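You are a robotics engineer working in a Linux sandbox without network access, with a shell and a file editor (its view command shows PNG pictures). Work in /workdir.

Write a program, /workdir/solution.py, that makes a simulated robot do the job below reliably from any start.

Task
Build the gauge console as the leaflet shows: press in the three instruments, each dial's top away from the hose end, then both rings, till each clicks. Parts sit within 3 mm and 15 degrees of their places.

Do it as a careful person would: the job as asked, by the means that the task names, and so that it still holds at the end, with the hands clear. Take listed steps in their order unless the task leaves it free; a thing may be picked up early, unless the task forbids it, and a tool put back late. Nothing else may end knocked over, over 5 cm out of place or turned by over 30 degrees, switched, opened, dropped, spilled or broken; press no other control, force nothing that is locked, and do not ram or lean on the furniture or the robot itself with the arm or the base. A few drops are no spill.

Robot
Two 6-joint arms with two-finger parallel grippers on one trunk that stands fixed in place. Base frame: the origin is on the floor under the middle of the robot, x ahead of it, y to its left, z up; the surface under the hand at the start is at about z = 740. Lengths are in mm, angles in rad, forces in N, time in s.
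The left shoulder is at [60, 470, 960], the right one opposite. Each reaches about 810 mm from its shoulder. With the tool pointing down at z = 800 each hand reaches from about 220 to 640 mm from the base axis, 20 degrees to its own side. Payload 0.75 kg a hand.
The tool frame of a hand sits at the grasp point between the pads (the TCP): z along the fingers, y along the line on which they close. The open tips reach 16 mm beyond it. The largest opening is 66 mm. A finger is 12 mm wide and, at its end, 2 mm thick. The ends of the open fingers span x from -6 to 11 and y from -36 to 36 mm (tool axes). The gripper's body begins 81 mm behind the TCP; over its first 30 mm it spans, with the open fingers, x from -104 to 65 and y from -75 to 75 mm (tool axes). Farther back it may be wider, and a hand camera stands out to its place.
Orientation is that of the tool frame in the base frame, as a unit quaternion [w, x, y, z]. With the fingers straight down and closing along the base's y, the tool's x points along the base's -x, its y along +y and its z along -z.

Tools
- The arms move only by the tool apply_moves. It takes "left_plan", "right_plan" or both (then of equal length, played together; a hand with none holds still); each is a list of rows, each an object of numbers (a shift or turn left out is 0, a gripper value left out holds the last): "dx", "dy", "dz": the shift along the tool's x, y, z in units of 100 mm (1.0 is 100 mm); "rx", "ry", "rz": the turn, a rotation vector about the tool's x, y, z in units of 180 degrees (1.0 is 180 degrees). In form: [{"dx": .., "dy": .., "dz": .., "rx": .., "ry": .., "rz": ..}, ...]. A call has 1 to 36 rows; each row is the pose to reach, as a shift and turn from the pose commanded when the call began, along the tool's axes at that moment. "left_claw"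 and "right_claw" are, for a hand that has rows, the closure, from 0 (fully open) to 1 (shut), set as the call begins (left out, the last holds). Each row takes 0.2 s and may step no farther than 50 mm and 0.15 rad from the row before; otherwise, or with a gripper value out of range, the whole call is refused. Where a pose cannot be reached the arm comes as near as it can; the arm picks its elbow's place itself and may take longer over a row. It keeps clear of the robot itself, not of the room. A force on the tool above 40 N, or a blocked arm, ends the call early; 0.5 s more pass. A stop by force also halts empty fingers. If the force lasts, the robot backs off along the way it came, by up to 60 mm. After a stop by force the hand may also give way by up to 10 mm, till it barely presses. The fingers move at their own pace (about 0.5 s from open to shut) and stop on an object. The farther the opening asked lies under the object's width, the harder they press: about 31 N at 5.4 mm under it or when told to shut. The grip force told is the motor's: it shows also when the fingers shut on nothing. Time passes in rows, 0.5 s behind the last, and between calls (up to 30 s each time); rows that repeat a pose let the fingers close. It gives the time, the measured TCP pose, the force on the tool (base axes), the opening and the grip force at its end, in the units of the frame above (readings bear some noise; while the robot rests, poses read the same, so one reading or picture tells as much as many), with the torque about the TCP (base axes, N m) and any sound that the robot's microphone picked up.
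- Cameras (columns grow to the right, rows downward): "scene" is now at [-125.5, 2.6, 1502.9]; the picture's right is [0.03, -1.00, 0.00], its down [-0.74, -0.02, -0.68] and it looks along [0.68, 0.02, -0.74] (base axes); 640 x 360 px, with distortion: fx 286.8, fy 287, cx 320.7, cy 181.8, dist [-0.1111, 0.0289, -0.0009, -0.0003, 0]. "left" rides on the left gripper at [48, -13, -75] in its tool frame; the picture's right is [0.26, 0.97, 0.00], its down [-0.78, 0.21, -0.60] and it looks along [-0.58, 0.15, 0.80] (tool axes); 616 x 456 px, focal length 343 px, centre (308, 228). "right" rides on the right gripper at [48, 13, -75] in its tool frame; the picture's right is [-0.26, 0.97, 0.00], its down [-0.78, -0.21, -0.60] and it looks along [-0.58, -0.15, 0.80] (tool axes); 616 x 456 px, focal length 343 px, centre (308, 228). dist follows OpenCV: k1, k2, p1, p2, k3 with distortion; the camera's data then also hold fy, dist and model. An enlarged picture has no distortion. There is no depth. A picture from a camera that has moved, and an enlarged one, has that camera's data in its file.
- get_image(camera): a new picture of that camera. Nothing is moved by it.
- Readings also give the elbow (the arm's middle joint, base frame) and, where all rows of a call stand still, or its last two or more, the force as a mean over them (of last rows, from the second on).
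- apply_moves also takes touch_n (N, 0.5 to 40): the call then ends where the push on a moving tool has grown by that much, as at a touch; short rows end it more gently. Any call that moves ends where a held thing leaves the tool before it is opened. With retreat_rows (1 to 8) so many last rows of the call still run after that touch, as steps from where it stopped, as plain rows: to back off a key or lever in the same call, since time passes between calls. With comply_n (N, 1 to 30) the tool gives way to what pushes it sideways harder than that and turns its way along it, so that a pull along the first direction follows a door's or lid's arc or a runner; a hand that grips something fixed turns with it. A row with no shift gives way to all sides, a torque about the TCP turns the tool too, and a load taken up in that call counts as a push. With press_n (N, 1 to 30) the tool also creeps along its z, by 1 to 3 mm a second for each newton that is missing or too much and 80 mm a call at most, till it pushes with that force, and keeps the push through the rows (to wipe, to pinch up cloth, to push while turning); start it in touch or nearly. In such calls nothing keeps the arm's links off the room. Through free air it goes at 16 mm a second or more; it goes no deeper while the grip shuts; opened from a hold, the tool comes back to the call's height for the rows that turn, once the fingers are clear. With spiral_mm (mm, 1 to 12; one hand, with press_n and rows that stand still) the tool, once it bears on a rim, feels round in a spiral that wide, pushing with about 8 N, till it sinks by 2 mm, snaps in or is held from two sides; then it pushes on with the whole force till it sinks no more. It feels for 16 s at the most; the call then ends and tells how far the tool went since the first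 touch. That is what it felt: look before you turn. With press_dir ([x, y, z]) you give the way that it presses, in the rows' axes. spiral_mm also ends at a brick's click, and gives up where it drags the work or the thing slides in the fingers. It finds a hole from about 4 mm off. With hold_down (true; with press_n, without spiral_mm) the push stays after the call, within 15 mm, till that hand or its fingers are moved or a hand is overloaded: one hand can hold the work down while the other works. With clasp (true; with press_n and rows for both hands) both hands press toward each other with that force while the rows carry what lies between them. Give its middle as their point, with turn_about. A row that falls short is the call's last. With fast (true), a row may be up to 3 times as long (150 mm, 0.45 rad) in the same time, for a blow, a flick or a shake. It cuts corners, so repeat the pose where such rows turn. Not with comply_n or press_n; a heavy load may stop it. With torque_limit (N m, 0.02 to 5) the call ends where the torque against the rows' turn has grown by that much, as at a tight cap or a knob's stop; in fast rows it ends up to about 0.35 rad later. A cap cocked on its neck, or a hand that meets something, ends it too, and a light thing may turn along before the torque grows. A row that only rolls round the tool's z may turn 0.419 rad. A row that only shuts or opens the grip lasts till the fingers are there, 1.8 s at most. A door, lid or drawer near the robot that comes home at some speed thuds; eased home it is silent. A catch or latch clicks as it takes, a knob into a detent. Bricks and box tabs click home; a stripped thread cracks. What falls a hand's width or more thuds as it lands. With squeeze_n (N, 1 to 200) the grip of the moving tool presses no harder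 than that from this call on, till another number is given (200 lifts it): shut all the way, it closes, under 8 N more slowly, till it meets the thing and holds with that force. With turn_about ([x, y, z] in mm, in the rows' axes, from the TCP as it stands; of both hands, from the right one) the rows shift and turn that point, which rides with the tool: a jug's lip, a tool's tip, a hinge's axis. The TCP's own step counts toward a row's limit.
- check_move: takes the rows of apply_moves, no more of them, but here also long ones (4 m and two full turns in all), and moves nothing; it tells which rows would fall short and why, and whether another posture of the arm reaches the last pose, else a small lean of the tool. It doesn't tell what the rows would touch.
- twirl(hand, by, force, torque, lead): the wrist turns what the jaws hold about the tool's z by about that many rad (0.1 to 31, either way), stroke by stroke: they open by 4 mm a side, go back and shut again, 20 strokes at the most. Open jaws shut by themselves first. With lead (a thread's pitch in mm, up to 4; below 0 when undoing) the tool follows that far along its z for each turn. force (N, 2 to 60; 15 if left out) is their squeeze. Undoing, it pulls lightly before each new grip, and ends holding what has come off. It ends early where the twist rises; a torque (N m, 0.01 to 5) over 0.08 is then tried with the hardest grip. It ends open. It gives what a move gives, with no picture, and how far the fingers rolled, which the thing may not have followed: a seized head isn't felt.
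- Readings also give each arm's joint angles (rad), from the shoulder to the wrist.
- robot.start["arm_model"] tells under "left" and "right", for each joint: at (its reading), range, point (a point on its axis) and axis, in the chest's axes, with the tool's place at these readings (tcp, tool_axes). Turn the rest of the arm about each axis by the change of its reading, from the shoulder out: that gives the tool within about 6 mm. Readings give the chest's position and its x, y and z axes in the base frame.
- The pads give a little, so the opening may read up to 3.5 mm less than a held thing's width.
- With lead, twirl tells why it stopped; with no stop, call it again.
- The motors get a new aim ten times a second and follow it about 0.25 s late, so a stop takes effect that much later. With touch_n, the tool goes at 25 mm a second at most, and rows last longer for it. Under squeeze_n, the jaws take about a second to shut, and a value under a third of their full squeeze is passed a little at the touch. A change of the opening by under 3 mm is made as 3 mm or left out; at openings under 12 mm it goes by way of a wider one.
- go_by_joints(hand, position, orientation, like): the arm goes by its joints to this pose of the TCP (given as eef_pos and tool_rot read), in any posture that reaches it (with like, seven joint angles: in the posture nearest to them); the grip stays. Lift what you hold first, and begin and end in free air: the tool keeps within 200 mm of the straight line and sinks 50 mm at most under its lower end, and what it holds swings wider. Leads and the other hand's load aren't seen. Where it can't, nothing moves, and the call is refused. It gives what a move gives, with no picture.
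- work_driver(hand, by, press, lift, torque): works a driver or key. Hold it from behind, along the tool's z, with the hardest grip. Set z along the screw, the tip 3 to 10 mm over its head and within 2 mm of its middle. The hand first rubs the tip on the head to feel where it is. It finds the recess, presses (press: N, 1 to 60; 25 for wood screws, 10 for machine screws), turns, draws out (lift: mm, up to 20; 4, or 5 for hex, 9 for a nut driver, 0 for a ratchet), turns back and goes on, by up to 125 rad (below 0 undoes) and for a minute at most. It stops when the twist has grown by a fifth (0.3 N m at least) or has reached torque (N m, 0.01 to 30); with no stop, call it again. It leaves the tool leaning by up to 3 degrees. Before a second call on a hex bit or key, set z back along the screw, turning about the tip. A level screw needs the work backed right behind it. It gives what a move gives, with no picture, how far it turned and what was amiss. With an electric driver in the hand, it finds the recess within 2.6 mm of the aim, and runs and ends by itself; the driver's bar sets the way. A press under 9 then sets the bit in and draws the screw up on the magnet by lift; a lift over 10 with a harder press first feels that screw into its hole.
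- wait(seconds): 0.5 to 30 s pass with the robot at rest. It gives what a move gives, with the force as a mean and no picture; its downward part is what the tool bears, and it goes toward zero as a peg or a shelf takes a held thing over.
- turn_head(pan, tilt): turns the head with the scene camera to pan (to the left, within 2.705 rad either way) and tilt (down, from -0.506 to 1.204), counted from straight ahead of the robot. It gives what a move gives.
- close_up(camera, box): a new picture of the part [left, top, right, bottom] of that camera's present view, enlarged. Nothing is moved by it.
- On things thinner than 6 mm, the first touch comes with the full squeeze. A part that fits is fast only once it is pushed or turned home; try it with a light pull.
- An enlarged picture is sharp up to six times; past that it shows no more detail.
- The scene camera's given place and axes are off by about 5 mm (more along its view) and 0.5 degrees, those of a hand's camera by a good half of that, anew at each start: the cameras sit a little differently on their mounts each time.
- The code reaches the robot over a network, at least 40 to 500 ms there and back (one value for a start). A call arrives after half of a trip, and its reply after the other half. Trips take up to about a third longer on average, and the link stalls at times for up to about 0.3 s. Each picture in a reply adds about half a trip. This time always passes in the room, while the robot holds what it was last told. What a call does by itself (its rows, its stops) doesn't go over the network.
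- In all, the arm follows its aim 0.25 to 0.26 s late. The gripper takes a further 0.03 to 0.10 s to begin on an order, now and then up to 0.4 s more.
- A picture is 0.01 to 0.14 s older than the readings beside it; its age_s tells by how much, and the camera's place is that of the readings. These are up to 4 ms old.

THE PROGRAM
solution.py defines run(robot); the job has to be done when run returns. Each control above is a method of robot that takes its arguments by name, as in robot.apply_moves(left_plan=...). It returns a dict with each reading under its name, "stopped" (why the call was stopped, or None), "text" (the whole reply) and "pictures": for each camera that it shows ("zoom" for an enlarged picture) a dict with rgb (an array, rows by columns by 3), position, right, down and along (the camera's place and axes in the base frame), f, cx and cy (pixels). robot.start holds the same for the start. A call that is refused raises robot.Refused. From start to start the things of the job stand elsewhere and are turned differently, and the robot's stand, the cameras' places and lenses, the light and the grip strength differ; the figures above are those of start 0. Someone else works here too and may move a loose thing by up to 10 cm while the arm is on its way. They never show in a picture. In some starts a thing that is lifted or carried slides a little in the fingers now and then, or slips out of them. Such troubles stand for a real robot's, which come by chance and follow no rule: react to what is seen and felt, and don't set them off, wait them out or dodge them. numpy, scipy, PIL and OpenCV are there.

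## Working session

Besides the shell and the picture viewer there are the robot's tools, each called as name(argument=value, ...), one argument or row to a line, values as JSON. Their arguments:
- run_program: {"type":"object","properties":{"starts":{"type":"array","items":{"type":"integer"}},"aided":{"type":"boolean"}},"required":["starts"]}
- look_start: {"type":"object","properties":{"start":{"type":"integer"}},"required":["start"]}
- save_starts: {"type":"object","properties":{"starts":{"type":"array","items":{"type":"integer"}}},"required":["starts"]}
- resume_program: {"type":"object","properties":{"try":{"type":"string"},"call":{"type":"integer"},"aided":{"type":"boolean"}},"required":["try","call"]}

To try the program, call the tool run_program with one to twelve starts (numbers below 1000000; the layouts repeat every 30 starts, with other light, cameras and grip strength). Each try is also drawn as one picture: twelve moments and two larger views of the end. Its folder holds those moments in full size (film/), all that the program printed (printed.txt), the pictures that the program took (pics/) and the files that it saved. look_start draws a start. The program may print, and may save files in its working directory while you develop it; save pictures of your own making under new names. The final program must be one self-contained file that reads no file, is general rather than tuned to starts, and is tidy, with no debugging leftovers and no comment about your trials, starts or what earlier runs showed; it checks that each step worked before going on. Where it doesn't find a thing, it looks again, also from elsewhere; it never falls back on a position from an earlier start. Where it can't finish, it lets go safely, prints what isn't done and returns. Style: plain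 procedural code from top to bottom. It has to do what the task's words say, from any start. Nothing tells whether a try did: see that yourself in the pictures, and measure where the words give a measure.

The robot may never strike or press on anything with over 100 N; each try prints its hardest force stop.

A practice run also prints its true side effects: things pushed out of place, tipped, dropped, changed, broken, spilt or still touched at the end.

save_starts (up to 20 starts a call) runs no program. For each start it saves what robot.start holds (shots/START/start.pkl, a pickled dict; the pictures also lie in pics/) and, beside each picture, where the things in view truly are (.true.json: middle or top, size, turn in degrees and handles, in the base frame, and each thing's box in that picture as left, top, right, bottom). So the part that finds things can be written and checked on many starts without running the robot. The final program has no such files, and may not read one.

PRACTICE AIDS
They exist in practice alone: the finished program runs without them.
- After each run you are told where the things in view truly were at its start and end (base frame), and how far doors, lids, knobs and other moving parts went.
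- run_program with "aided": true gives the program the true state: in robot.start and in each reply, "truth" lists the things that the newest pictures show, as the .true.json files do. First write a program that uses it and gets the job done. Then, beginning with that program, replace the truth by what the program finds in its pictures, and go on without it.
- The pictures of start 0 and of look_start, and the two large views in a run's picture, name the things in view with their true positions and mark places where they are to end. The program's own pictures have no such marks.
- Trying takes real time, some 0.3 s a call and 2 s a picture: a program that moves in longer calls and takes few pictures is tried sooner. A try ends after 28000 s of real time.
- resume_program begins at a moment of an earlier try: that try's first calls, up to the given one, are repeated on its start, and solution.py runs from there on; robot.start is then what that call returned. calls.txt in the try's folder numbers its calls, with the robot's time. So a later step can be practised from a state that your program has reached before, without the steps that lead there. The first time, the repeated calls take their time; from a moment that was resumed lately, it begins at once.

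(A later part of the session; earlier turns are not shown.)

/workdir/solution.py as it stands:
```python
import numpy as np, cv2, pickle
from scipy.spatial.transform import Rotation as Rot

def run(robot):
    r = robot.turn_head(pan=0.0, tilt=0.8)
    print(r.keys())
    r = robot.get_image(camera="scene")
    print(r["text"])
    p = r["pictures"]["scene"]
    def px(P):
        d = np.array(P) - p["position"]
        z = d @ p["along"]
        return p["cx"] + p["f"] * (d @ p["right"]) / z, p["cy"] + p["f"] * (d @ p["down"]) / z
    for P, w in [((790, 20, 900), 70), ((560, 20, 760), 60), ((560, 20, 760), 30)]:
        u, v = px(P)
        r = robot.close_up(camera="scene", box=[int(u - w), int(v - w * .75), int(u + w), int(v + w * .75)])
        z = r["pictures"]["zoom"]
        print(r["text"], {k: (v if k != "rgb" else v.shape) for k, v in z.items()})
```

View /tmp/a.png

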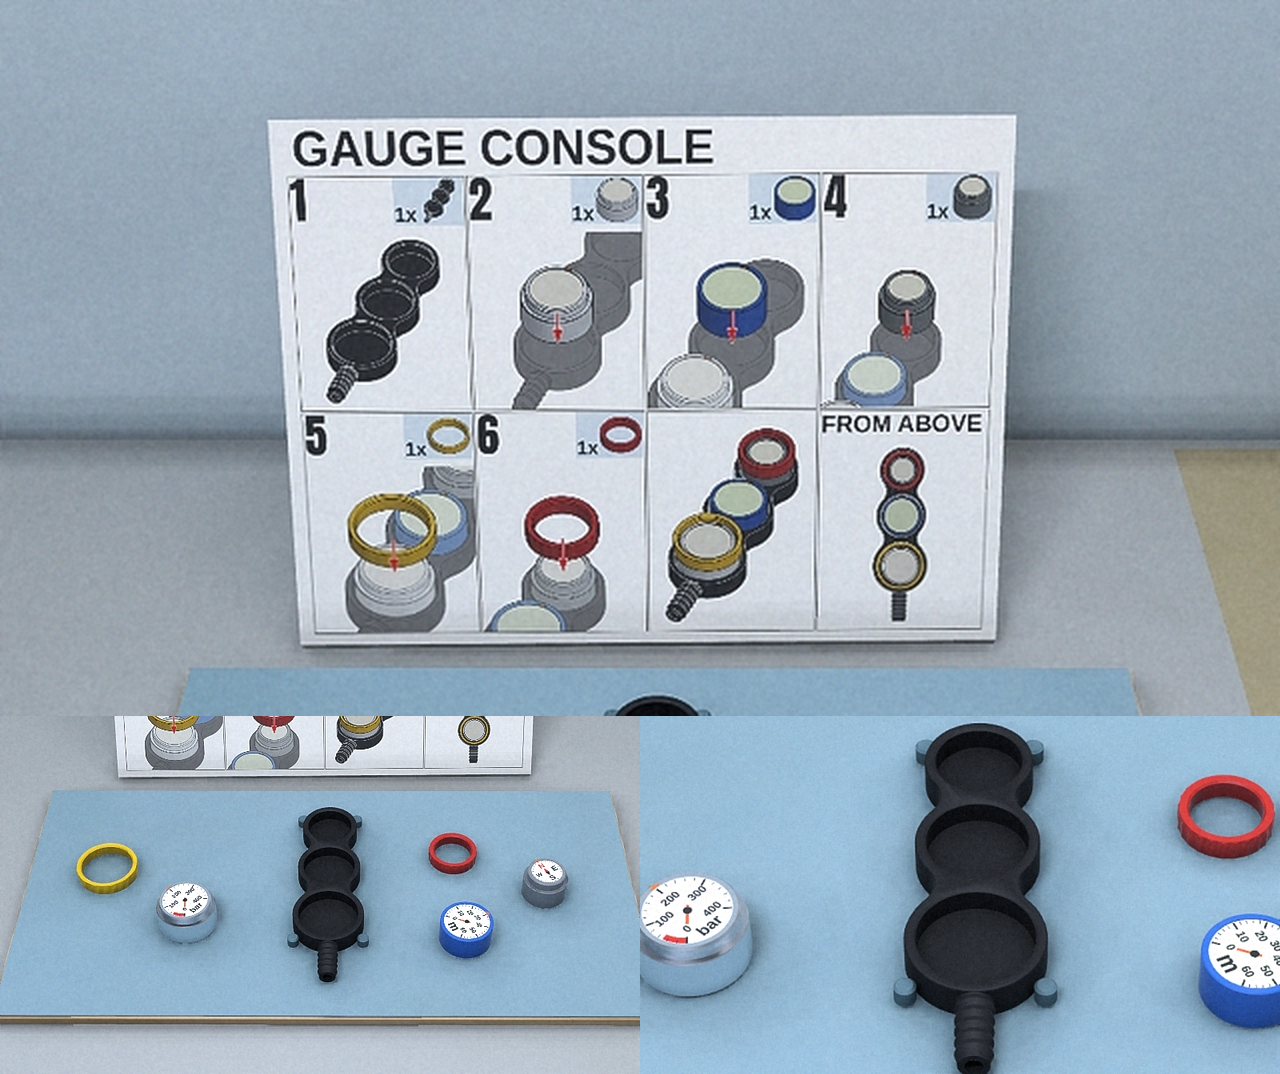

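```bash
mkdir -p /workdir/dev && cd /workdir && cat > dev/lib0.py <<'EOF'
import numpy as np, cv2, pickle
from scipy.spatial.transform import Rotation as Rot
np.set_printoptions(precision=1, suppress=True, linewidth=200)
SH = {"left": np.array([60., 470, 960]), "right": np.array([60., -470, 960])}
LOG = []
class S: pass
def keep(r, tag=""):
    S.r = r if "left_eef_pos" in r else S.r
    LOG.append((tag, r))
    return r
def pose(h):
    q = S.r[h + "_tool_rot"]
    return np.array(S.r[h + "_eef_pos"], float), Rot.from_quat([q[1], q[2], q[3], q[0]]).as_matrix()
def lean_R(az, lean, roll=0):
    az, lean, roll = np.radians([az, lean, roll])
    return (Rot.from_euler("z", az) * Rot.from_euler("y", np.pi - lean) * Rot.from_euler("z", roll)).as_matrix()
def radial(h, p):
    return np.degrees(np.arctan2(p[1] - SH[h][1], p[0] - SH[h][0]))
def rows_to(h, p, R, step=35., turn=.12, n=None):
    p0, R0 = pose(h)
    d = R0.T @ (np.array(p) - p0)
    w = Rot.from_matrix(R0.T @ R).as_rotvec()
    n = n or int(max(1, np.ceil(np.linalg.norm(d) / step), np.ceil(np.linalg.norm(w) / turn)))
    return [dict(zip(("dx", "dy", "dz", "rx", "ry", "rz"), map(float, np.r_[d / 100, w / np.pi] * (i + 1) / n))) for i in range(n)]
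def move(h, p, R, tag="", **kw):
    rows = rows_to(h, p, R, kw.pop("step", 35.))
    r = keep(S.robot.apply_moves(**{h + "_plan": rows}, **kw), tag)
    p1, R1 = pose(h)
    print(tag, h, "t", r["time"], "err", p1 - p, np.degrees(Rot.from_matrix(R1 @ R.T).as_rotvec()), "F", r[h + "_contact_force"], "w", r[h + "_gripper_width"], "stop", r["stopped"], list(r.get("pictures", {})))
    return r
def px(p, P):
    d = np.array(P) - p["position"]
    z = d @ p["along"]
    return p["cx"] + p["f"] * (d @ p["right"]) / z, p["cy"] + p["f"] * (d @ p["down"]) / z, z
def zoom(cam, P, half, tag=""):
    p = S.robot.get_image(camera=cam)["pictures"][cam]
    u, v, z = px(p, P)
    w = half * p["f"] / z
    H, W = p["rgb"].shape[:2]
    h = w * H / W
    u = np.clip(u, w, W - w); v = np.clip(v, h, H - h)
    return keep(S.robot.close_up(camera=cam, box=[int(u - w), int(v - h), int(u + w), int(v + h)]), tag)["pictures"]["zoom"]
def dump():
    pickle.dump(LOG, open("log.pkl", "wb"))
EOF
cat > dev/e1.py <<'EOF'
def run(robot):
    S.robot = robot; keep(robot.start)
    keep(robot.turn_head(pan=0.0, tilt=0.8))
    print(S.r["text"])
    for h in SH:
        for P in [(525,20,780),(583,20,780),(634,20,780)]:
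            for lean in range(0, 70, 4):
                rows = rows_to(h, P, lean_R(radial(h, P), lean), n=1)
                t = robot.check_move(**{h + "_plan": rows})["text"]
                if lean == 0: print(t)
                if "short" not in t or "none" in t.lower()[:30]:
                    print(h, P, lean, t); break
    for h, P in (("left", (530,145,765)), ("left", (590,225,756)), ("right", (510,-100,763)), ("right", (565,-175,765)), ("right", (610,-95,756))):
        az = radial(h, P)
        R = lean_R(az, 10)
        T = np.array(P) - R @ np.array([-45, 0, 55.])
        for k in range(3):
            move(h, T, R, "look")
        zoom(h, P, 55, "part")
    print(S.r["text"])
    zoom("scene", pose("left")[0] + [0,0,60], 200, "hand")
    zoom("scene", pose("right")[0] + [0,0,60], 200, "hand")
    dump()
EOF
cat dev/lib0.py dev/e1.py > solution.py
```

```text
(no output)
```

run_program(
  starts=[0],
  aided=true,
)

```text
start 0: the program ran to its end; ended at 23 s after 91 calls; force stops 0; side effects: none; picture: runs/005_start0/film.png
truly, at the start (base frame, mm): pressure gauge capsule middle [530.0, 145.0, 765.0], turned -40.0 degrees; depth gauge capsule middle [510.0, -100.0, 763.0], turned -155.0 degrees; compass capsule middle [565.0, -175.0, 765.0], turned -60.0 degrees; gauge guard ring middle [590.0, 225.0, 756.0], turned 90.0 degrees; compass bezel middle [610.0, -95.0, 756.0], turned 90.0 degrees; console boot middle [560.0, 20.0, 760.0], turned -90.0 degrees; console job board middle [565.0, 20.0, 750.0], turned -90.0 degrees; blue hose middle [502.0, -405.0, 744.0]
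truly, at the end (base frame, mm): pressure gauge capsule middle [487.0, 177.0, 765.0], turned -42.0 degrees; depth gauge capsule middle [510.0, -100.0, 763.0], turned -155.0 degrees; compass capsule middle [565.0, -175.0, 765.0], turned -60.0 degrees; gauge guard ring middle [590.0, 225.0, 756.0], turned 90.0 degrees; compass bezel middle [610.0, -95.0, 756.0], turned 90.0 degrees; console boot middle [560.0, 20.0, 760.0], turned -90.0 degrees; console job board middle [565.0, 20.0, 750.0], turned -90.0 degrees; blue hose plug middle [607.0, -373.0, 747.0], turned -90.0 degrees; gauge console leaflet middle [828.0, 26.0, 873.0], turned -92.0 degrees; blue hose middle [502.0, -405.0, 744.0]; red hose middle [502.0, -523.0, 744.0]
d; short by 159.0 mm and 0.314 rad; no clear posture reaches the last pose from here)
right (583, 20, 780) 40 every row is in reach
right hand would fall short: row 1 (row 1: the arm is stretched; short by 205.0 mm and 0.349 rad; no clear posture reaches the last pose from here)
look left t 7.5 err [-2.9  3.9  1.6] [-0.   0.4  0.2] F [-2.9, 2.6, 1.4] w 66.0 stop None []
look left t 8.3 err [ 1.7 -1.4 -0.3] [-0.  -0.2 -0.3] F [-3.8, 1.6, 0.8] w 66.0 stop None []
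look left t 9.1 err [ 0.9 -1.  -0.5] [0.2 0.2 0.1] F [-3.4, 1.9, 0.8] w 66.0 stop None []
look left t 10.5 err [-3.2 -1.3 -0.7] [-0.2 -0.1 -0.1] F [-3.3, 2.5, 0.2] w 66.0 stop None []
look left t 11.4 err [ 0.9 -2.2 -0.6] [-0.2 -0.2 -0.1] F [-4.2, 1.9, 0.0] w 66.0 stop None []
look left t 12.1 err [ 1.2 -1.8 -0.6] [-0.2 -0.2  0.1] F [-0.8, 0.1, 0.0] w 66.0 stop None []
look right t 14.6 err [-2.9 -0.4  2.4] [-0.3  0.1 -0.1] F [-2.8, -2.1, -0.2] w 66.0 stop None []
look right t 15.3 err [0.6 0.8 0. ] [-0.2  0.1 -0. ] F [-2.8, -2.3, 1.8] w 66.0 stop None []
look right t 16.1 err [ 0.9  0.7 -0.5] [-0. -0. -0.] F [-2.2, -1.2, 1.1] w 66.0 stop None []
look right t 17.5 err [ 0.5 -0.9 -3.7] [0.6 0.1 0.1] F [-2.1, -1.6, -0.8] w 66.0 stop None []
look right t 18.4 err [-1.1 -0.7 -1.6] [-0.2  0.4  0.2] F [-0.7, 1.0, 0.1] w 66.0 stop None []
look right t 19.2 err [-0.1 -0.3 -1.5] [-0.1  0.1 -0.4] F [0.3, -0.2, -0.3] w 66.0 stop None []
look right t 20.8 err [1.1 0.7 7.4] [ 0.4 -0.7  0.1] F [-4.7, -3.3, -0.2] w 66.0 stop None []
look right t 21.6 err [0.6 0.8 0.7] [ 0.1 -0.2  0. ] F [-4.4, -2.8, 0.0] w 66.0 stop None []
look right t 22.4 err [0.6 0.7 0.3] [ 0.1 -0.1  0. ] F [-0.1, -0.4, 0.5] w 66.0 stop None []
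time: 22.4
left_eef_pos: [542.6, 246.8, 801.3]
left_tool_rot: [0.087, 0.212, 0.973, -0.02]
left_contact_force: [-0.2, 0.7, -0.2]
left_moment: [-0.04, -0.03, 0.01]
left_gripper_width: 66.0
left_finger_force: 0.0
left_joint angles: [0.433, 0.698, 0.0, 1.41, 0.002, 0.855, 0.0]
left_elbow: [277.0, 370.0, 1151.0]
right_eef_pos: [566.1, -124.6, 802.7]
right_tool_rot: [0.084, -0.294, 0.952, 0.026]
right_contact_force: [-0.1, -0.4, 0.5]
right_moment: [-0.04, 0.04, -0.01]
right_gripper_width: 66.0
right_finger_force: 0.1
right_joint angles: [0.599, 1.011, 0.0, 0.792, 0.0, 1.162, 0.0]
right_elbow: [295.9, -309.1, 1068.9]
right joints allow a turn about the tool's z of: [2.967, -2.967]
chest position: [0.0, -0.1, 959.9]
chest axes: [[1.0, 0.0, 0.0], [0.0, 1.0, 0.0], [0.0, 0.0, 1.0]]
head pan, tilt: [0.002, 0.799]
```

```bash
cd /workdir; ls runs/005_start0 runs/005_start0/pics; head -c 2500 runs/005_start0/printed.txt | tail -c 1900; python3 -c "
import pickle
L=pickle.load(open('runs/005_start0/log.pkl','rb'))
for tag,r in L:
    if r.get('truth'): print(tag,r.get('time'),[(t['name'][:8],t['centre']) for t in r['truth'] if 'press' in t['name']])
"
```

```text
runs/005_start0:
calls.txt
film
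film.png
log.pkl
pics
printed.txt
solution.py

runs/005_start0/pics:
000_left.json
000_left.png
000_right.json
000_right.png
000_scene.json
000_scene.png
067_left.json
067_left.png
068_zoom.json
068_zoom.png
073_left.json
073_left.png
074_zoom.json
074_zoom.png
079_right.json
079_right.png
080_zoom.json
080_zoom.png
084_right.json
084_right.png
085_zoom.json
085_zoom.png
090_right.json
090_right.png
091_zoom.json
091_zoom.png
092_scene.json
092_scene.png
093_zoom.json
093_zoom.png
094_scene.json
094_scene.png
095_zoom.json
095_zoom.png
 [139.0, -371.0, 1237.8]
chest position: [0.0, -0.1, 959.9]
chest axes: [[1.0, 0.0, 0.0], [0.0, 1.0, 0.0], [0.0, 0.0, 1.0]]
head pan, tilt: [0.002, 0.799]
left hand would fall short: row 1 (row 1: joint 2 at its end (1 is at the shoulder); short by 69.0 mm and 0.157 rad; no clear posture reaches the last pose from here; it does with the tool turned by [-0.367, -0.384, 0.0] rad about the base axes)
left (525, 20, 780) 16 every row is in reach
left hand would fall short: row 1 (row 1: joint 2 at its end (1 is at the shoulder); short by 126.0 mm and 0.244 rad; no clear posture reaches the last pose from here)
left (583, 20, 780) 28 every row is in reach
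left hand would fall short: row 1 (row 1: the arm is stretched; short by 177.0 mm and 0.297 rad; no clear posture reaches the last pose from here)
left (634, 20, 780) 44 every row is in reach
right hand would fall short: row 1 (row 1: joint 2 at its end (1 is at the shoulder); short by 104.0 mm and 0.244 rad; no clear posture reaches the last pose from here)
right (525, 20, 780) 24 every row is in reach
right hand would fall short: row 1 (row 1: the arm is stretched; short by 159.0 mm and 0.314 rad; no clear posture reaches the last pose from here)
right (583, 20, 780) 40 every row is in reach
right hand would fall short: row 1 (row 1: the arm is stretched; short by 205.0 mm and 0.349 rad; no clear posture reaches the last pose from here)
look left t 7.5 err [-2.9  3.9  1.6] [-0.   0.4  0.2] F [-2.9, 2.6, 1.4] w 66.0 stop None []
look left t 8.3 err [ 1.7 -1.4 -0.3] [-0.  -0.2 -0.3] F [-3.8, 1.6, 0.8] w 66.0 stop None []
look left t 9.1 err [ 0.9 -1.  -0.5] [0.2 0.2 0.1] F [-3.4, 1.9, 0.8] w 66.0 stop None []
look left t 10.5 err [-3.2 -1.3 -0.7] [-0.2 -0.1 -0.1] F [-3.3, 2.5, 0.2] w 66.0 stop None []
look left t 11.4 err [ 0.9 -2.2 -0.6] [-0.2 -0.2 -0.1] F [-4.2, 1.9, 0.0] w 66.0 stop None []
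look left t 12.1 err [ 1.2 - 0.0 [('pressure', [530.0, 145.0, 765.0])]
 1.1 [('pressure', [530.0, 145.0, 765.0])]
look 7.5 [('pressure', [500.0, 167.0, 766.0])]
look 8.3 [('pressure', [487.0, 177.0, 765.0])]
look 9.1 [('pressure', [487.0, 177.0, 765.0])]
part None [('pressure', [487.0, 177.0, 765.0])]
look 10.5 [('pressure', [487.0, 177.0, 765.0])]
look 11.4 [('pressure', [487.0, 177.0, 765.0])]
look 12.1 [('pressure', [487.0, 177.0, 765.0])]
part None [('pressure', [487.0, 177.0, 765.0])]
look 14.6 [('pressure', [487.0, 177.0, 765.0])]
look 15.3 [('pressure', [487.0, 177.0, 765.0])]
look 16.1 [('pressure', [487.0, 177.0, 765.0])]
part None [('pressure', [487.0, 177.0, 765.0])]
look 17.5 [('pressure', [487.0, 177.0, 765.0])]
look 18.4 [('pressure', [487.0, 177.0, 765.0])]
look 19.2 [('pressure', [487.0, 177.0, 765.0])]
part None [('pressure', [487.0, 177.0, 765.0])]
look 20.8 [('pressure', [487.0, 177.0, 765.0])]
look 21.6 [('pressure', [487.0, 177.0, 765.0])]
look 22.4 [('pressure', [487.0, 177.0, 765.0])]
part None [('pressure', [487.0, 177.0, 765.0])]
hand None [('pressure', [487.0, 177.0, 765.0])]
hand None [('pressure', [487.0, 177.0, 765.0])]
```

View /workdir/runs/005_start0/film.png

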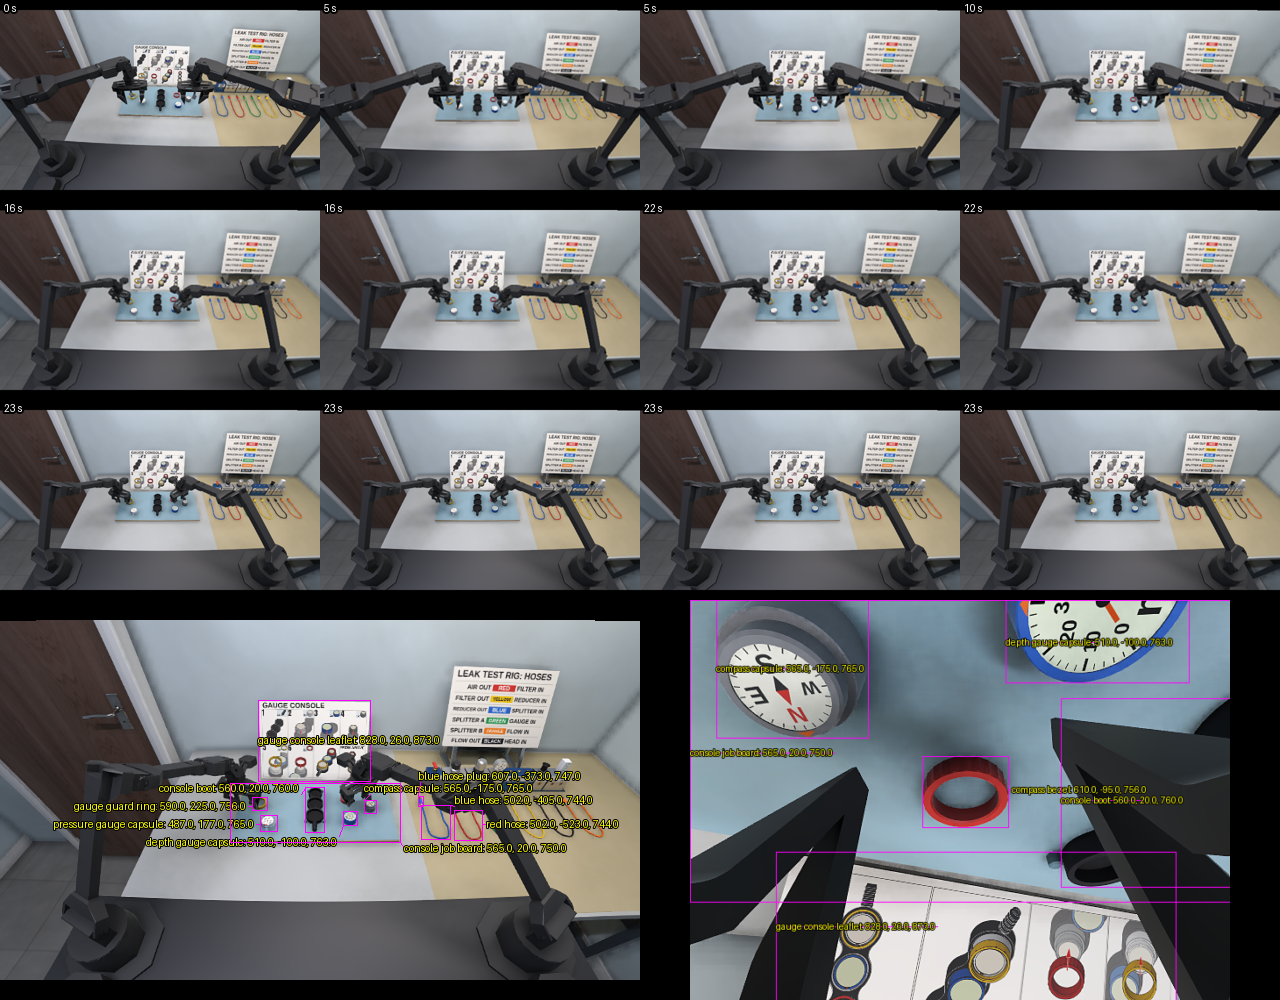

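```bash
cd /workdir; cat > dev/tile.py <<'EOF'
import sys
from PIL import Image, ImageDraw
def tile(files, out='/tmp/a.png', cols=3, w=None):
    ims=[Image.open(f).convert('RGB') if isinstance(f,str) else Image.fromarray(f) for f in files]
    if w: ims=[i.resize((w,int(i.height*w/i.width)),Image.LANCZOS) for i in ims]
    cw=max(i.width for i in ims); ch=max(i.height for i in ims)
    W=Image.new('RGB',(cw*min(cols,len(ims)),ch*((len(ims)+cols-1)//cols)))
    for k,i in enumerate(ims):
        W.paste(i,((k%cols)*cw,(k//cols)*ch))
        if isinstance(files[k],str): ImageDraw.Draw(W).text(((k%cols)*cw+3,(k//cols)*ch+3),files[k].split('/')[-1],fill=(255,0,255))
    W.save(out)
if __name__=='__main__':
    tile(sys.argv[3:],cols=int(sys.argv[1]),w=int(sys.argv[2]) or None)
EOF
P=runs/005_start0/pics; python3 dev/tile.py 3 0 $P/067_left.png $P/074_zoom.png $P/080_zoom.png $P/085_zoom.png $P/091_zoom.png $P/073_left.png $P/093_zoom.png $P/095_zoom.png
```

```text
(no output)
```

View /tmp/a.png

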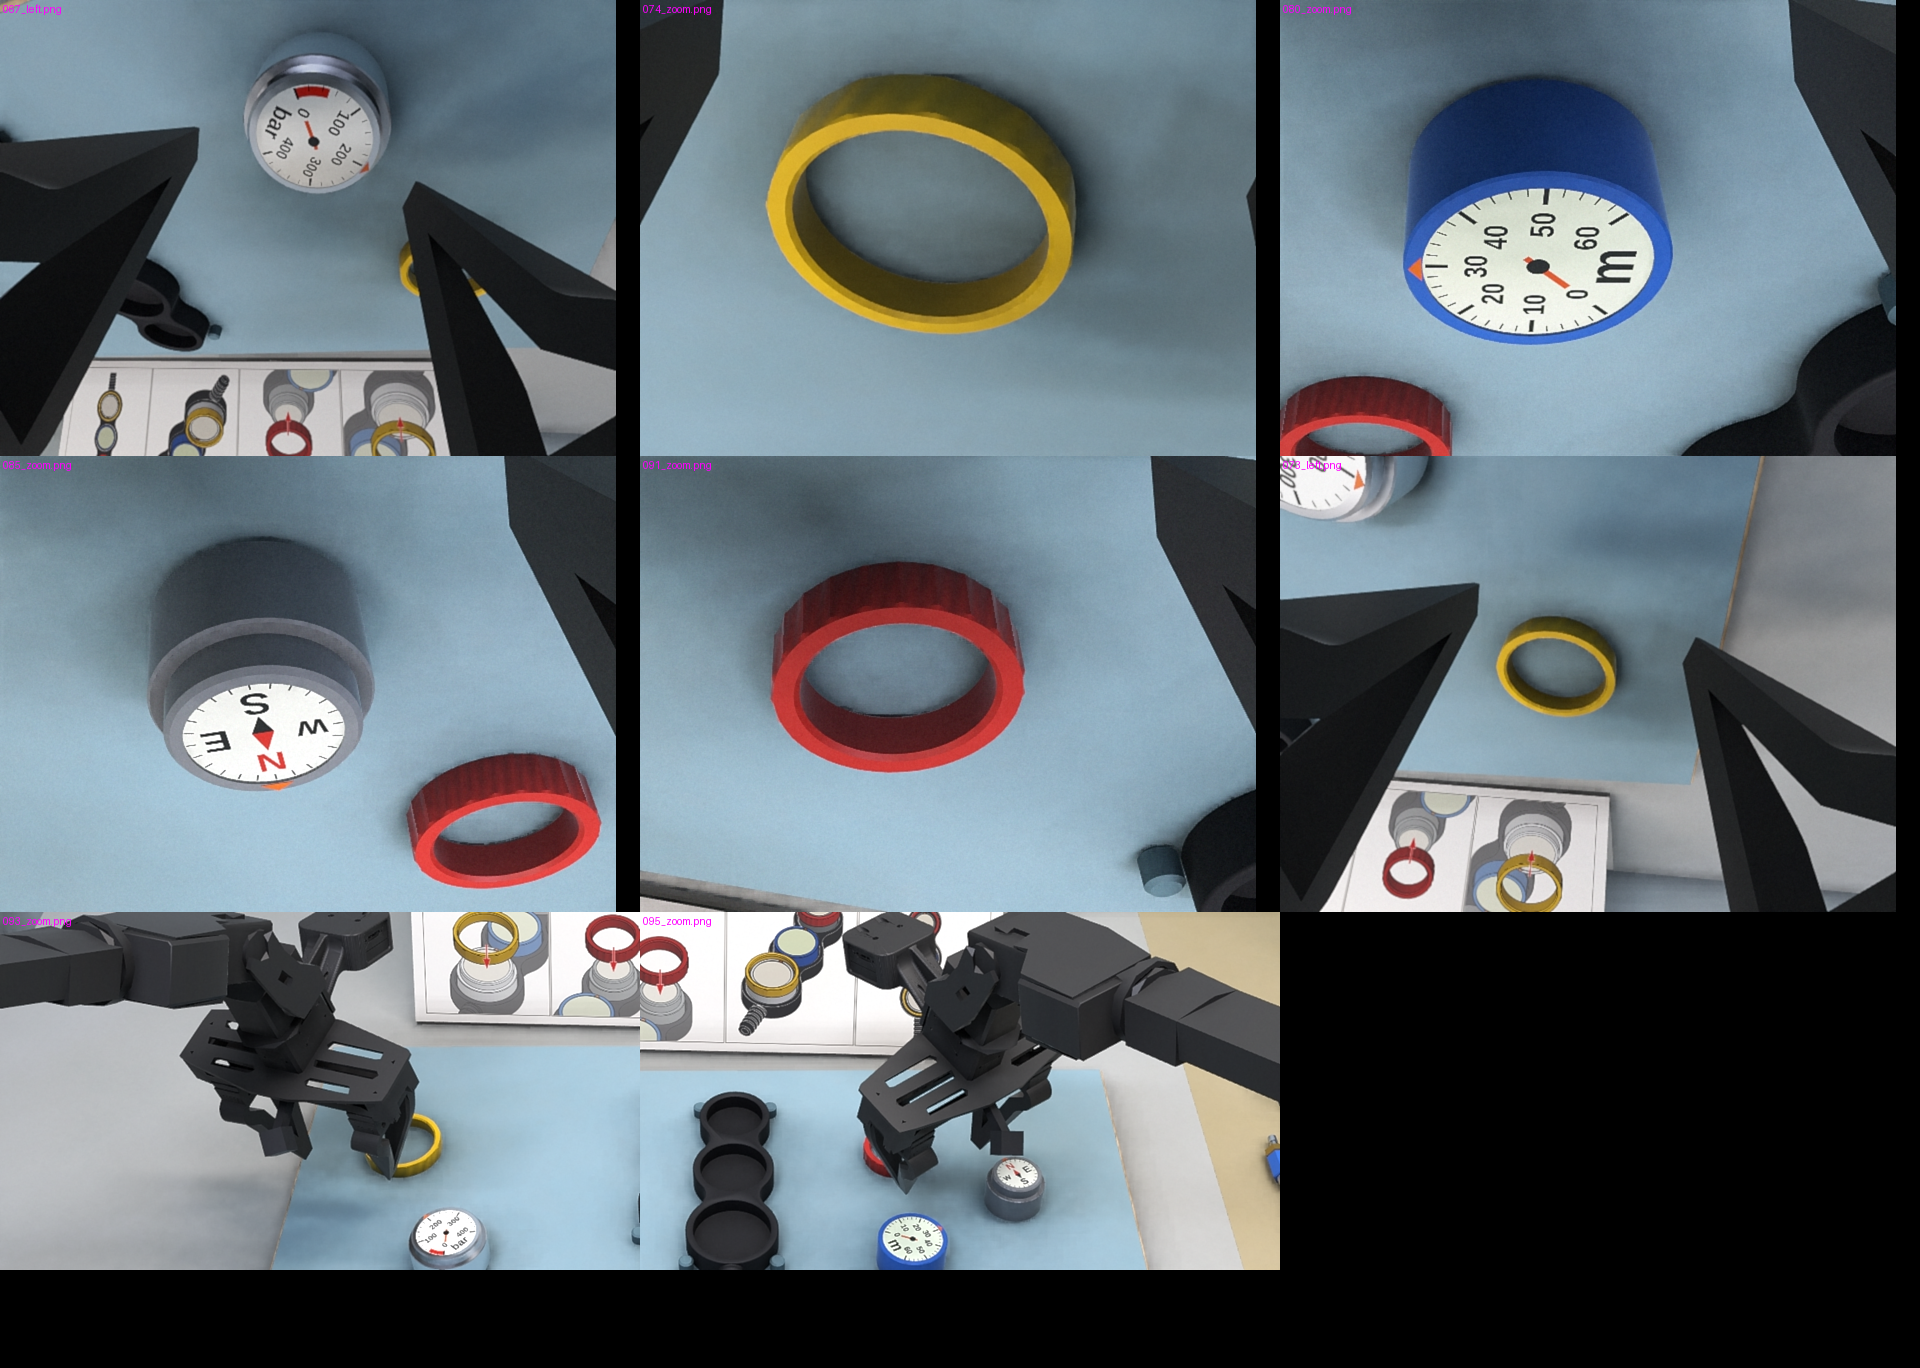

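```bash
cd /workdir && cat >> dev/lib0.py <<'EOF'
CAM = {"left": np.array([48., -13, -75]), "right": np.array([48., 13, -75])}
ALONG = {"left": np.array([-.58, .15, .8]), "right": np.array([-.58, -.15, .8])}
def view(h, P, dist, az, lean, roll=0, n=1):
    R = lean_R(az, lean, roll)
    T = np.array(P) - R @ (CAM[h] + dist * ALONG[h])
    for k in range(n):
        move(h, T, R, "view")
    return T, R
def park(h):
    s = 1 if h == "left" else -1
    P = np.array([380, s * 330, 950.])
    move(h, P, lean_R(radial(h, P), 0), "park")
def truth(name):
    for tag, r in LOG[::-1]:
        for t in r.get("truth", []):
            if name in t["name"]:
                return t
EOF
cat > dev/e2.py <<'EOF'
def run(robot):
    S.robot = robot; keep(robot.start)
    keep(robot.turn_head(pan=0.0, tilt=0.8))
    park("left"); park("right")
    zoom("scene", (560,20,760), 160, "boot")
    zoom("scene", (560,20,760), 320, "all")
    for h in SH:
        for P in [(525,20,769),(580,20,769),(634,20,769)]:
            view(h, P, 190, radial(h, P), 25, 0)
            zoom(h, P, 60, "boot")
        P = (570,20,769)
        view(h, P, 260, radial(h, P), 10, 0)
        zoom(h, P, 130, "boot")
        move(h, pose(h)[0] + [0,0,40], pose(h)[1])
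        view(h, P, 220, radial(h, P), 45, 140 if h == "left" else -140)
        zoom(h, P, 130, "boot")
        zoom(h, (525,20,769), 50, "boot")
        zoom(h, (634,20,769), 50, "boot")
        park(h)
    for h, n in (("left", "pressure"), ("left", "guard"), ("right", "depth"), ("right", "compass c"), ("right", "bezel")):
        for lean, roll in ((0, 0), (35, 0), (30, 150)):
            P = truth(n)["centre"]
            view(h, P, 200 if lean != 35 else 230, radial(h, P), lean, roll)
            zoom(h, truth(n)["centre"], 50, n)
        park(h)
    dump()
EOF
cat dev/lib0.py dev/e2.py > solution.py
```

```text
(no output)
```

run_program(
  starts=[1],
  aided=true,
)

```text
start 1: the program ran to its end; ended at 114 s after 99 calls; force stops 0; side effects: none; picture: runs/006_start1/film.png
truly, at the start (base frame, mm): pressure gauge capsule middle [530.0, 145.0, 765.0], turned -40.0 degrees; depth gauge capsule middle [510.0, -100.0, 763.0], turned -155.0 degrees; compass capsule middle [565.0, -175.0, 765.0], turned -60.0 degrees; gauge guard ring middle [590.0, 225.0, 756.0], turned 90.0 degrees; compass bezel middle [610.0, -95.0, 756.0], turned 90.0 degrees; console boot middle [560.0, 20.0, 760.0], turned -90.0 degrees; console job board middle [565.0, 20.0, 750.0], turned -90.0 degrees
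truly, at the end (base frame, mm): pressure gauge capsule middle [530.0, 145.0, 765.0], turned -40.0 degrees; depth gauge capsule middle [510.0, -100.0, 763.0], turned -155.0 degrees; compass capsule middle [565.0, -175.0, 765.0], turned -60.0 degrees; gauge guard ring middle [590.0, 225.0, 756.0], turned 90.0 degrees; compass bezel middle [610.0, -95.0, 756.0], turned 90.0 degrees; blue hose middle [502.0, -405.0, 744.0]; blue hose plug middle [607.0, -373.0, 747.0], turned -90.0 degrees; red hose middle [502.0, -523.0, 744.0]; red hose plug middle [607.0, -555.0, 747.0], turned -90.0 degrees; green hose middle [502.0, -641.0, 744.0]; console boot middle [560.0, 20.0, 760.0], turned -90.0 degrees; green hose plug middle [607.0, -609.0, 747.0], turned -90.0 degrees; console job board middle [565.0, 20.0, 750.0], turned -90.0 degrees
2.5, 1.2] w 65.9 stop None []
view right t 27.6 err [ 2.7 -1.3  2.4] [ 0.1 -0.2 -0. ] F [-3.9, -3.3, 0.8] w 65.9 stop None []
view right t 28.8 err [ 1.6  2.  -0.5] [0.1 0.3 0.1] F [-3.6, -3.7, 0.4] w 65.9 stop None []
view right t 30.4 err [ -0.8   2.2 -14.1] [-0.7  0.2  0.2] F [3.5, 2.2, -1.3] w 65.9 stop None []
 right t 31.6 err [-1.9 -2.  -4.3] [-0.8  0.7 -0.2] F [0.9, 1.8, -0.8] w 65.9 stop None []
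view right t 36.4 err [ 0.6 -0.4 17.9] [ 1.3 -0.7 -0. ] F [-3.6, -2.7, 0.2] w 65.9 stop None []
park right t 42.4 err [ 3.5  4.3 -4.4] [ 0.2 -0.4  0.5] F [3.6, 1.3, 0.4] w 65.9 stop None []
view left t 44.1 err [-1.3  1.4  4.9] [ 0.  -0.3  0.4] F [-3.3, 2.6, 0.1] w 65.9 stop None []
view left t 46.1 err [ 7.3 -3.2 -3.7] [1.4 2.5 0.1] F [1.5, -1.4, -0.9] w 65.9 stop None []
view left t 51.3 err [-5.2 -0.4  7.1] [-0.6 -0.6 -0. ] F [-3.6, 1.0, 0.6] w 65.9 stop None []
park left t 56.8 err [ 4.5 -1.1 -3.3] [ 0.2 -0.3 -0.6] F [2.4, -0.5, -0.3] w 65.9 stop None []
view left t 58.6 err [-3.9  3.4  4. ] [0.1 0.1 0.6] F [-3.1, 2.0, -0.2] w 65.9 stop None []
view left t 60.6 err [ 7.1 -1.7 -3.9] [0.8 3.  0.5] F [2.5, -1.6, -2.3] w 65.9 stop None []
view left t 65.8 err [-5.2 -3.2  7. ] [-0.2 -0.7 -0.4] F [-3.3, 0.6, 0.4] w 65.9 stop None []
park left t 71.1 err [ 4.5 -0.3 -1.7] [ 0.2 -0.2 -0.7] F [3.5, -0.5, 0.4] w 65.9 stop None []
view right t 73.1 err [ 0.3 -1.3  2.1] [ 0.1 -0.3 -0.5] F [-2.7, -3.2, -0.8] w 65.9 stop None []
view right t 75.1 err [ 3.9 -1.1 -4.3] [-1.6  2.4 -0.3] F [1.1, 2.7, -1.7] w 65.9 stop None []
view right t 80.4 err [-4.2  0.7 10. ] [ 0.1 -1.1  1. ] F [-2.2, -2.0, -0.3] w 65.9 stop None []
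park right t 85.2 err [ 1.   3.3 -6.7] [ 0.7  0.6 -0.8] F [3.7, 1.2, -0.1] w 65.9 stop None []
view right t 87.0 err [-3.9 -1.   6.5] [-0.1 -0.5  0.1] F [-3.7, -2.2, 0.5] w 65.9 stop None []
view right t 89.0 err [ 4.6 -1.8 -4.9] [-1.1  2.4 -0.5] F [1.5, 1.4, -1.5] w 65.9 stop None []
view right t 94.2 err [-4.6  2.9  8.4] [ 0.2 -1.1  1. ] F [-3.1, -1.1, 0.3] w 65.9 stop None []
park right t 99.2 err [ 2.7  2.8 -3.6] [ 0.2  0.4 -0.7] F [2.5, 1.3, -0.3] w 65.9 stop None []
view right t 101.6 err [-2.8 -1.7  3.7] [ 0.  -0.5  0.3] F [-4.9, -3.1, 0.1] w 65.9 stop None []
view right t 103.6 err [  0.4  -1.7 -10.1] [-0.8  1.2 -0.5] F [2.9, 1.3, -2.2] w 65.9 stop None []
view right t 108.9 err [-2.5  2.4 14.1] [ 0.5 -0.9  0.7] F [-5.3, -3.4, 0.6] w 65.9 stop None []
park right t 113.8 err [ 2.1  2.1 -4.8] [ 0.3  0.1 -0.3] F [2.0, 1.1, -0.4] w 65.9 stop None []
```

```bash
cd /workdir; P=runs/006_start1/pics; ls $P/*zoom.png | wc -l; python3 dev/tile.py 4 480 $(ls $P/*zoom.png | head -16)
```

```text
31
```

View /tmp/a.png

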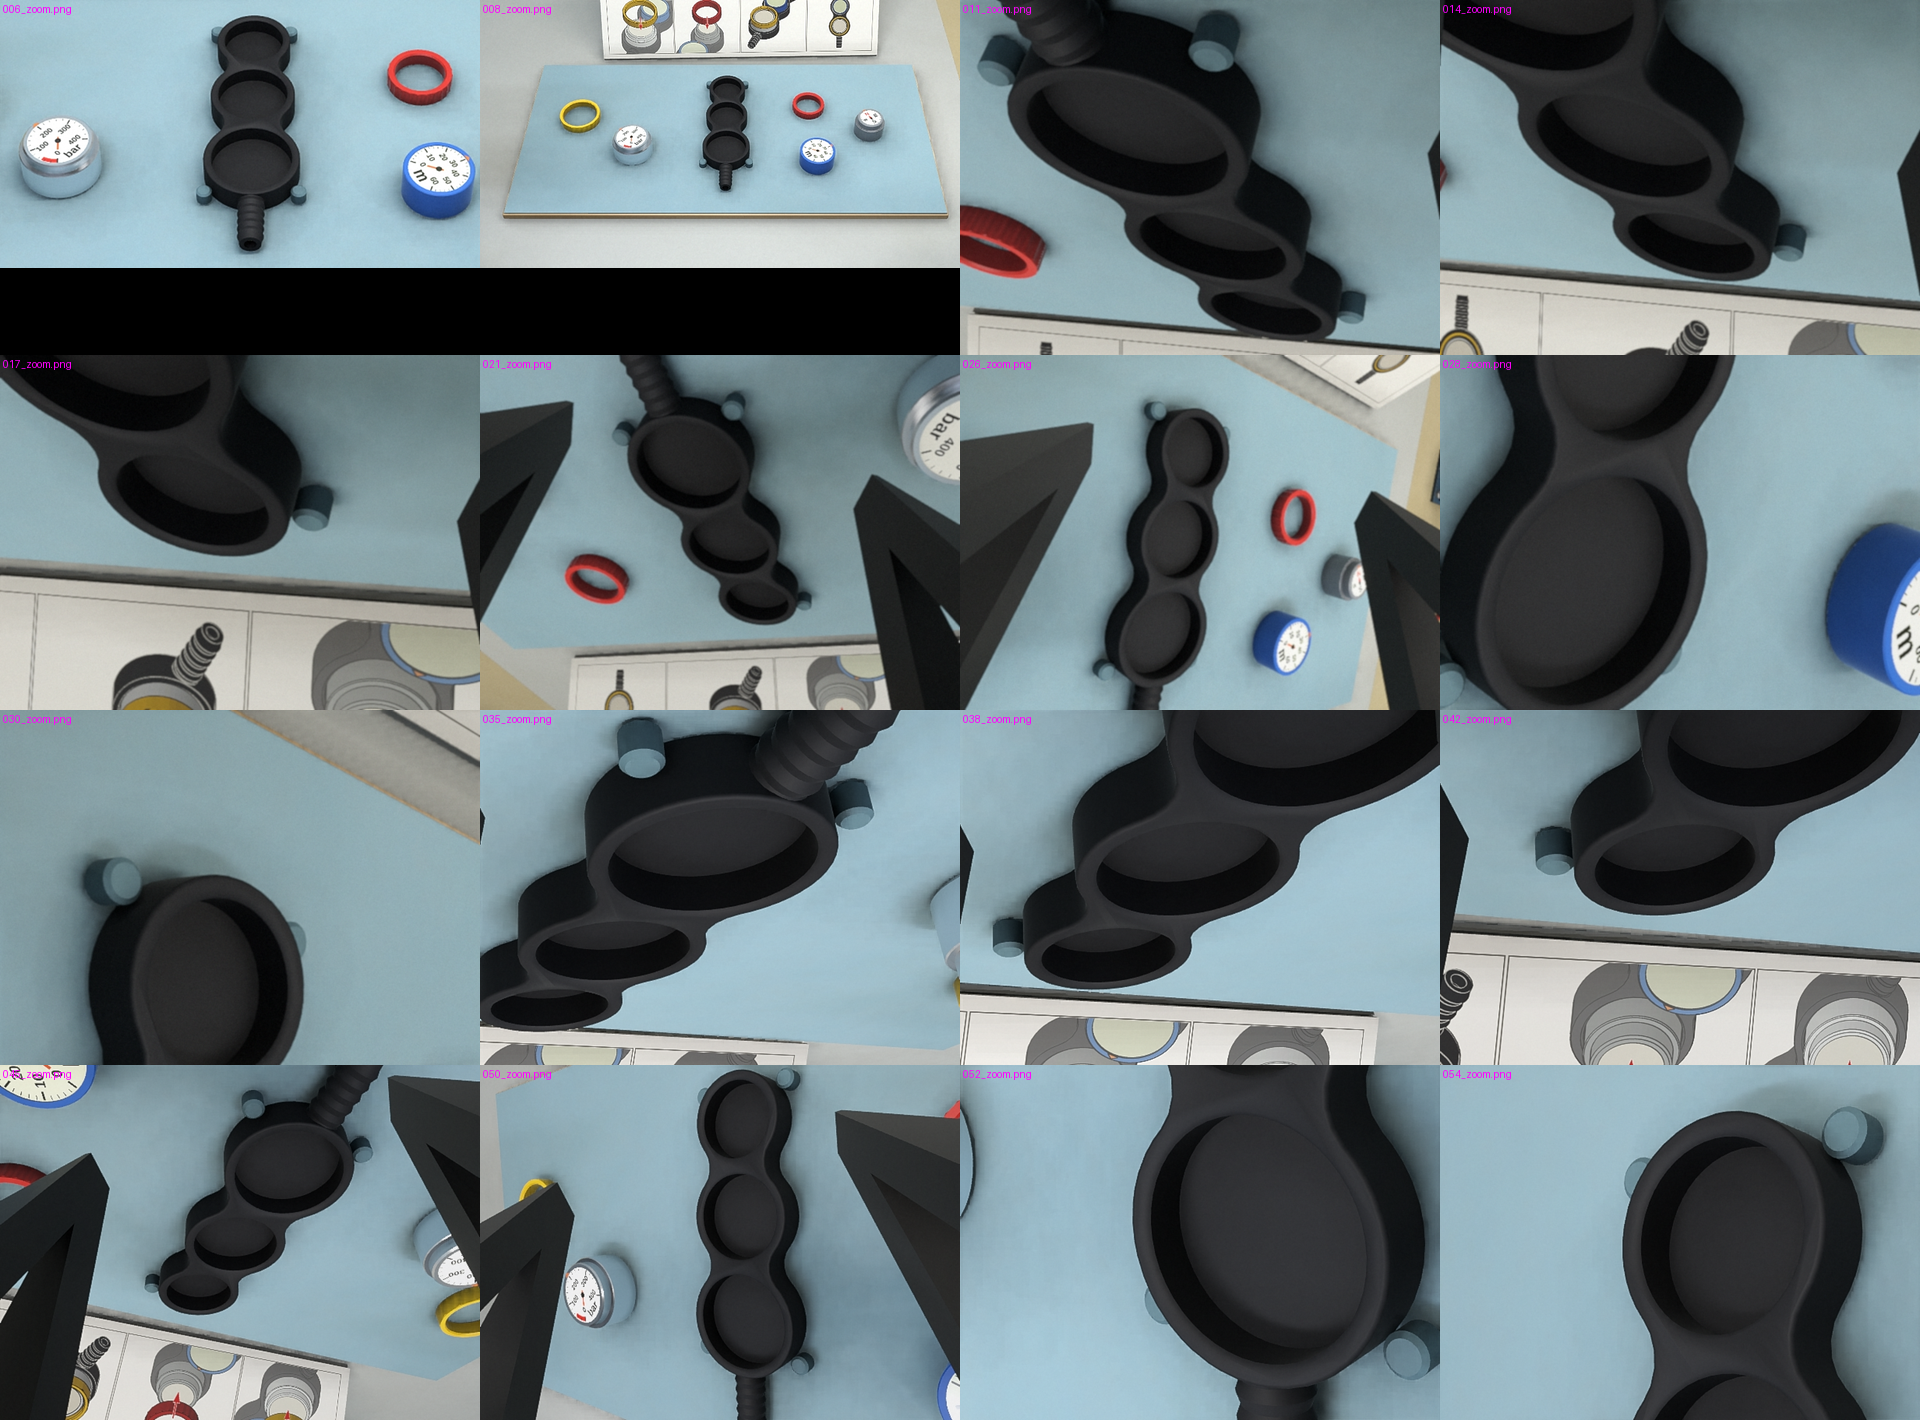

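```bash
cd /workdir; cat > dev/util.py <<'EOF'
import numpy as np, cv2, pickle, json
from scipy.spatial.transform import Rotation as Rot
from tile import tile
np.set_printoptions(precision=2, suppress=True, linewidth=200)
def proj(p,P):
    d=np.asarray(P,float)-p['position']; z=d@p['along']
    return np.stack([p['cx']+p['f']*(d@p['right'])/z, p['cy']+p['f']*(d@p['down'])/z],-1)
def rect(p,c,z,half,s):
    xs=np.arange(half[0],-half[0],-1/s); ys=np.arange(half[1],-half[1],-1/s)
    X,Y=np.meshgrid(xs,ys,indexing='ij')
    uv=proj(p,np.stack([X+c[0],Y+c[1],0*X+z],-1)).astype(np.float32)
    return cv2.remap(p['rgb'],uv[...,0]-.5,uv[...,1]-.5,cv2.INTER_CUBIC)
def gam(i,g=.5): return (255*(i/255.)**g).astype(np.uint8)
def loadlog(d): return pickle.load(open(f'/workdir/runs/{d}/log.pkl','rb'))
EOF
cd dev; python3 -c "
from util import *
L=loadlog('006_start1')
Z=[(t,r['pictures']['zoom']) for t,r in L if 'zoom' in r.get('pictures',{})]
ims=[]
for k in (0,6,13):
    im=gam(rect(Z[k][1],(570,20),769,(120,50),4))
    for x in range(450,691,10):
        v=int((690-x)*4); cv2.line(im,(0,v),(15 if x%50 else 40,v),(255,0,0),1)
        if x%20==0: cv2.putText(im,str(x),(20,v+4),0,.4,(255,0,0))
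    ims.append(im)
tile(ims)
"
```

```text
(no output)
```

View /tmp/a.png

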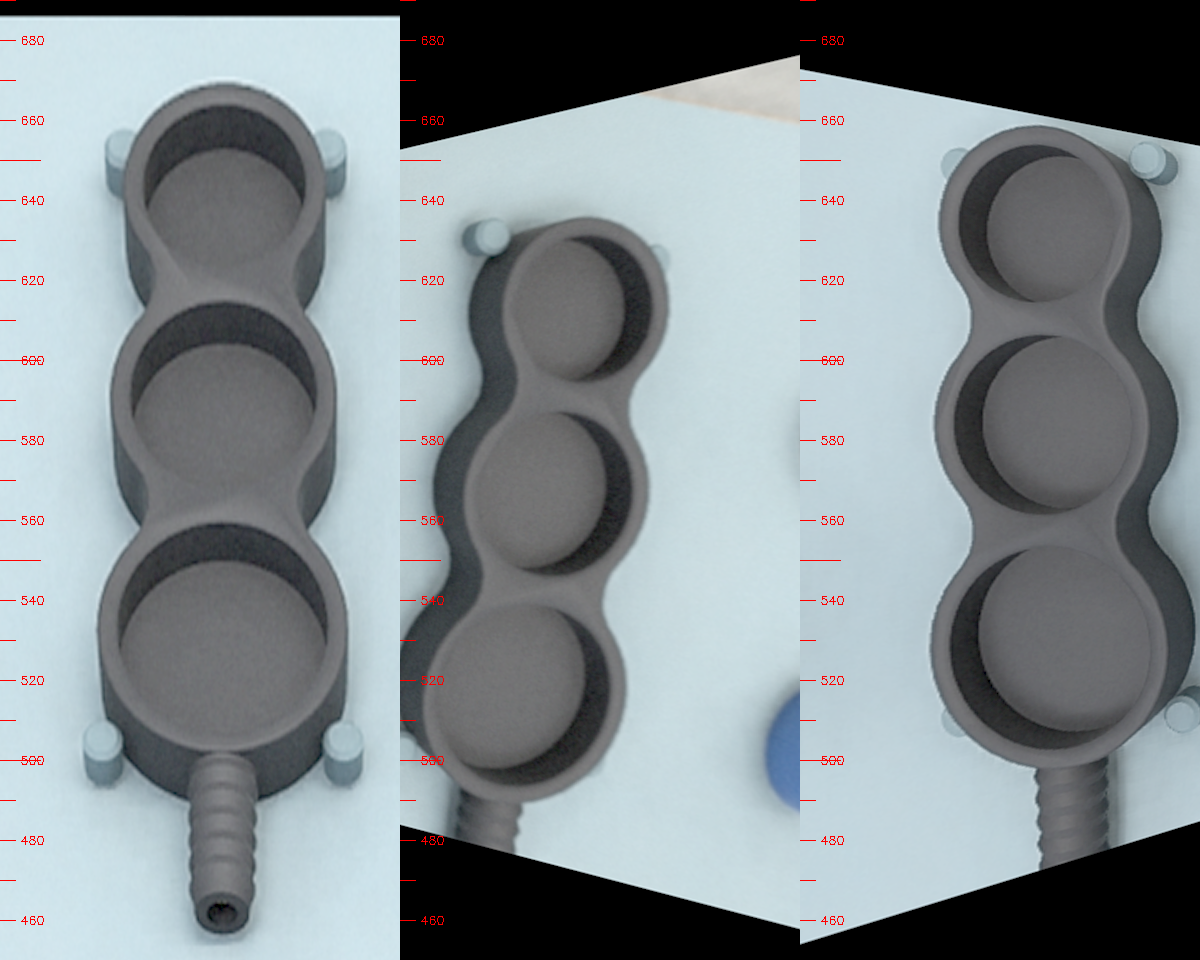

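```bash
cd /workdir; P=runs/006_start1/pics; python3 dev/tile.py 5 384 $(ls $P/*zoom.png | tail -15)
```

```text
(no output)
```

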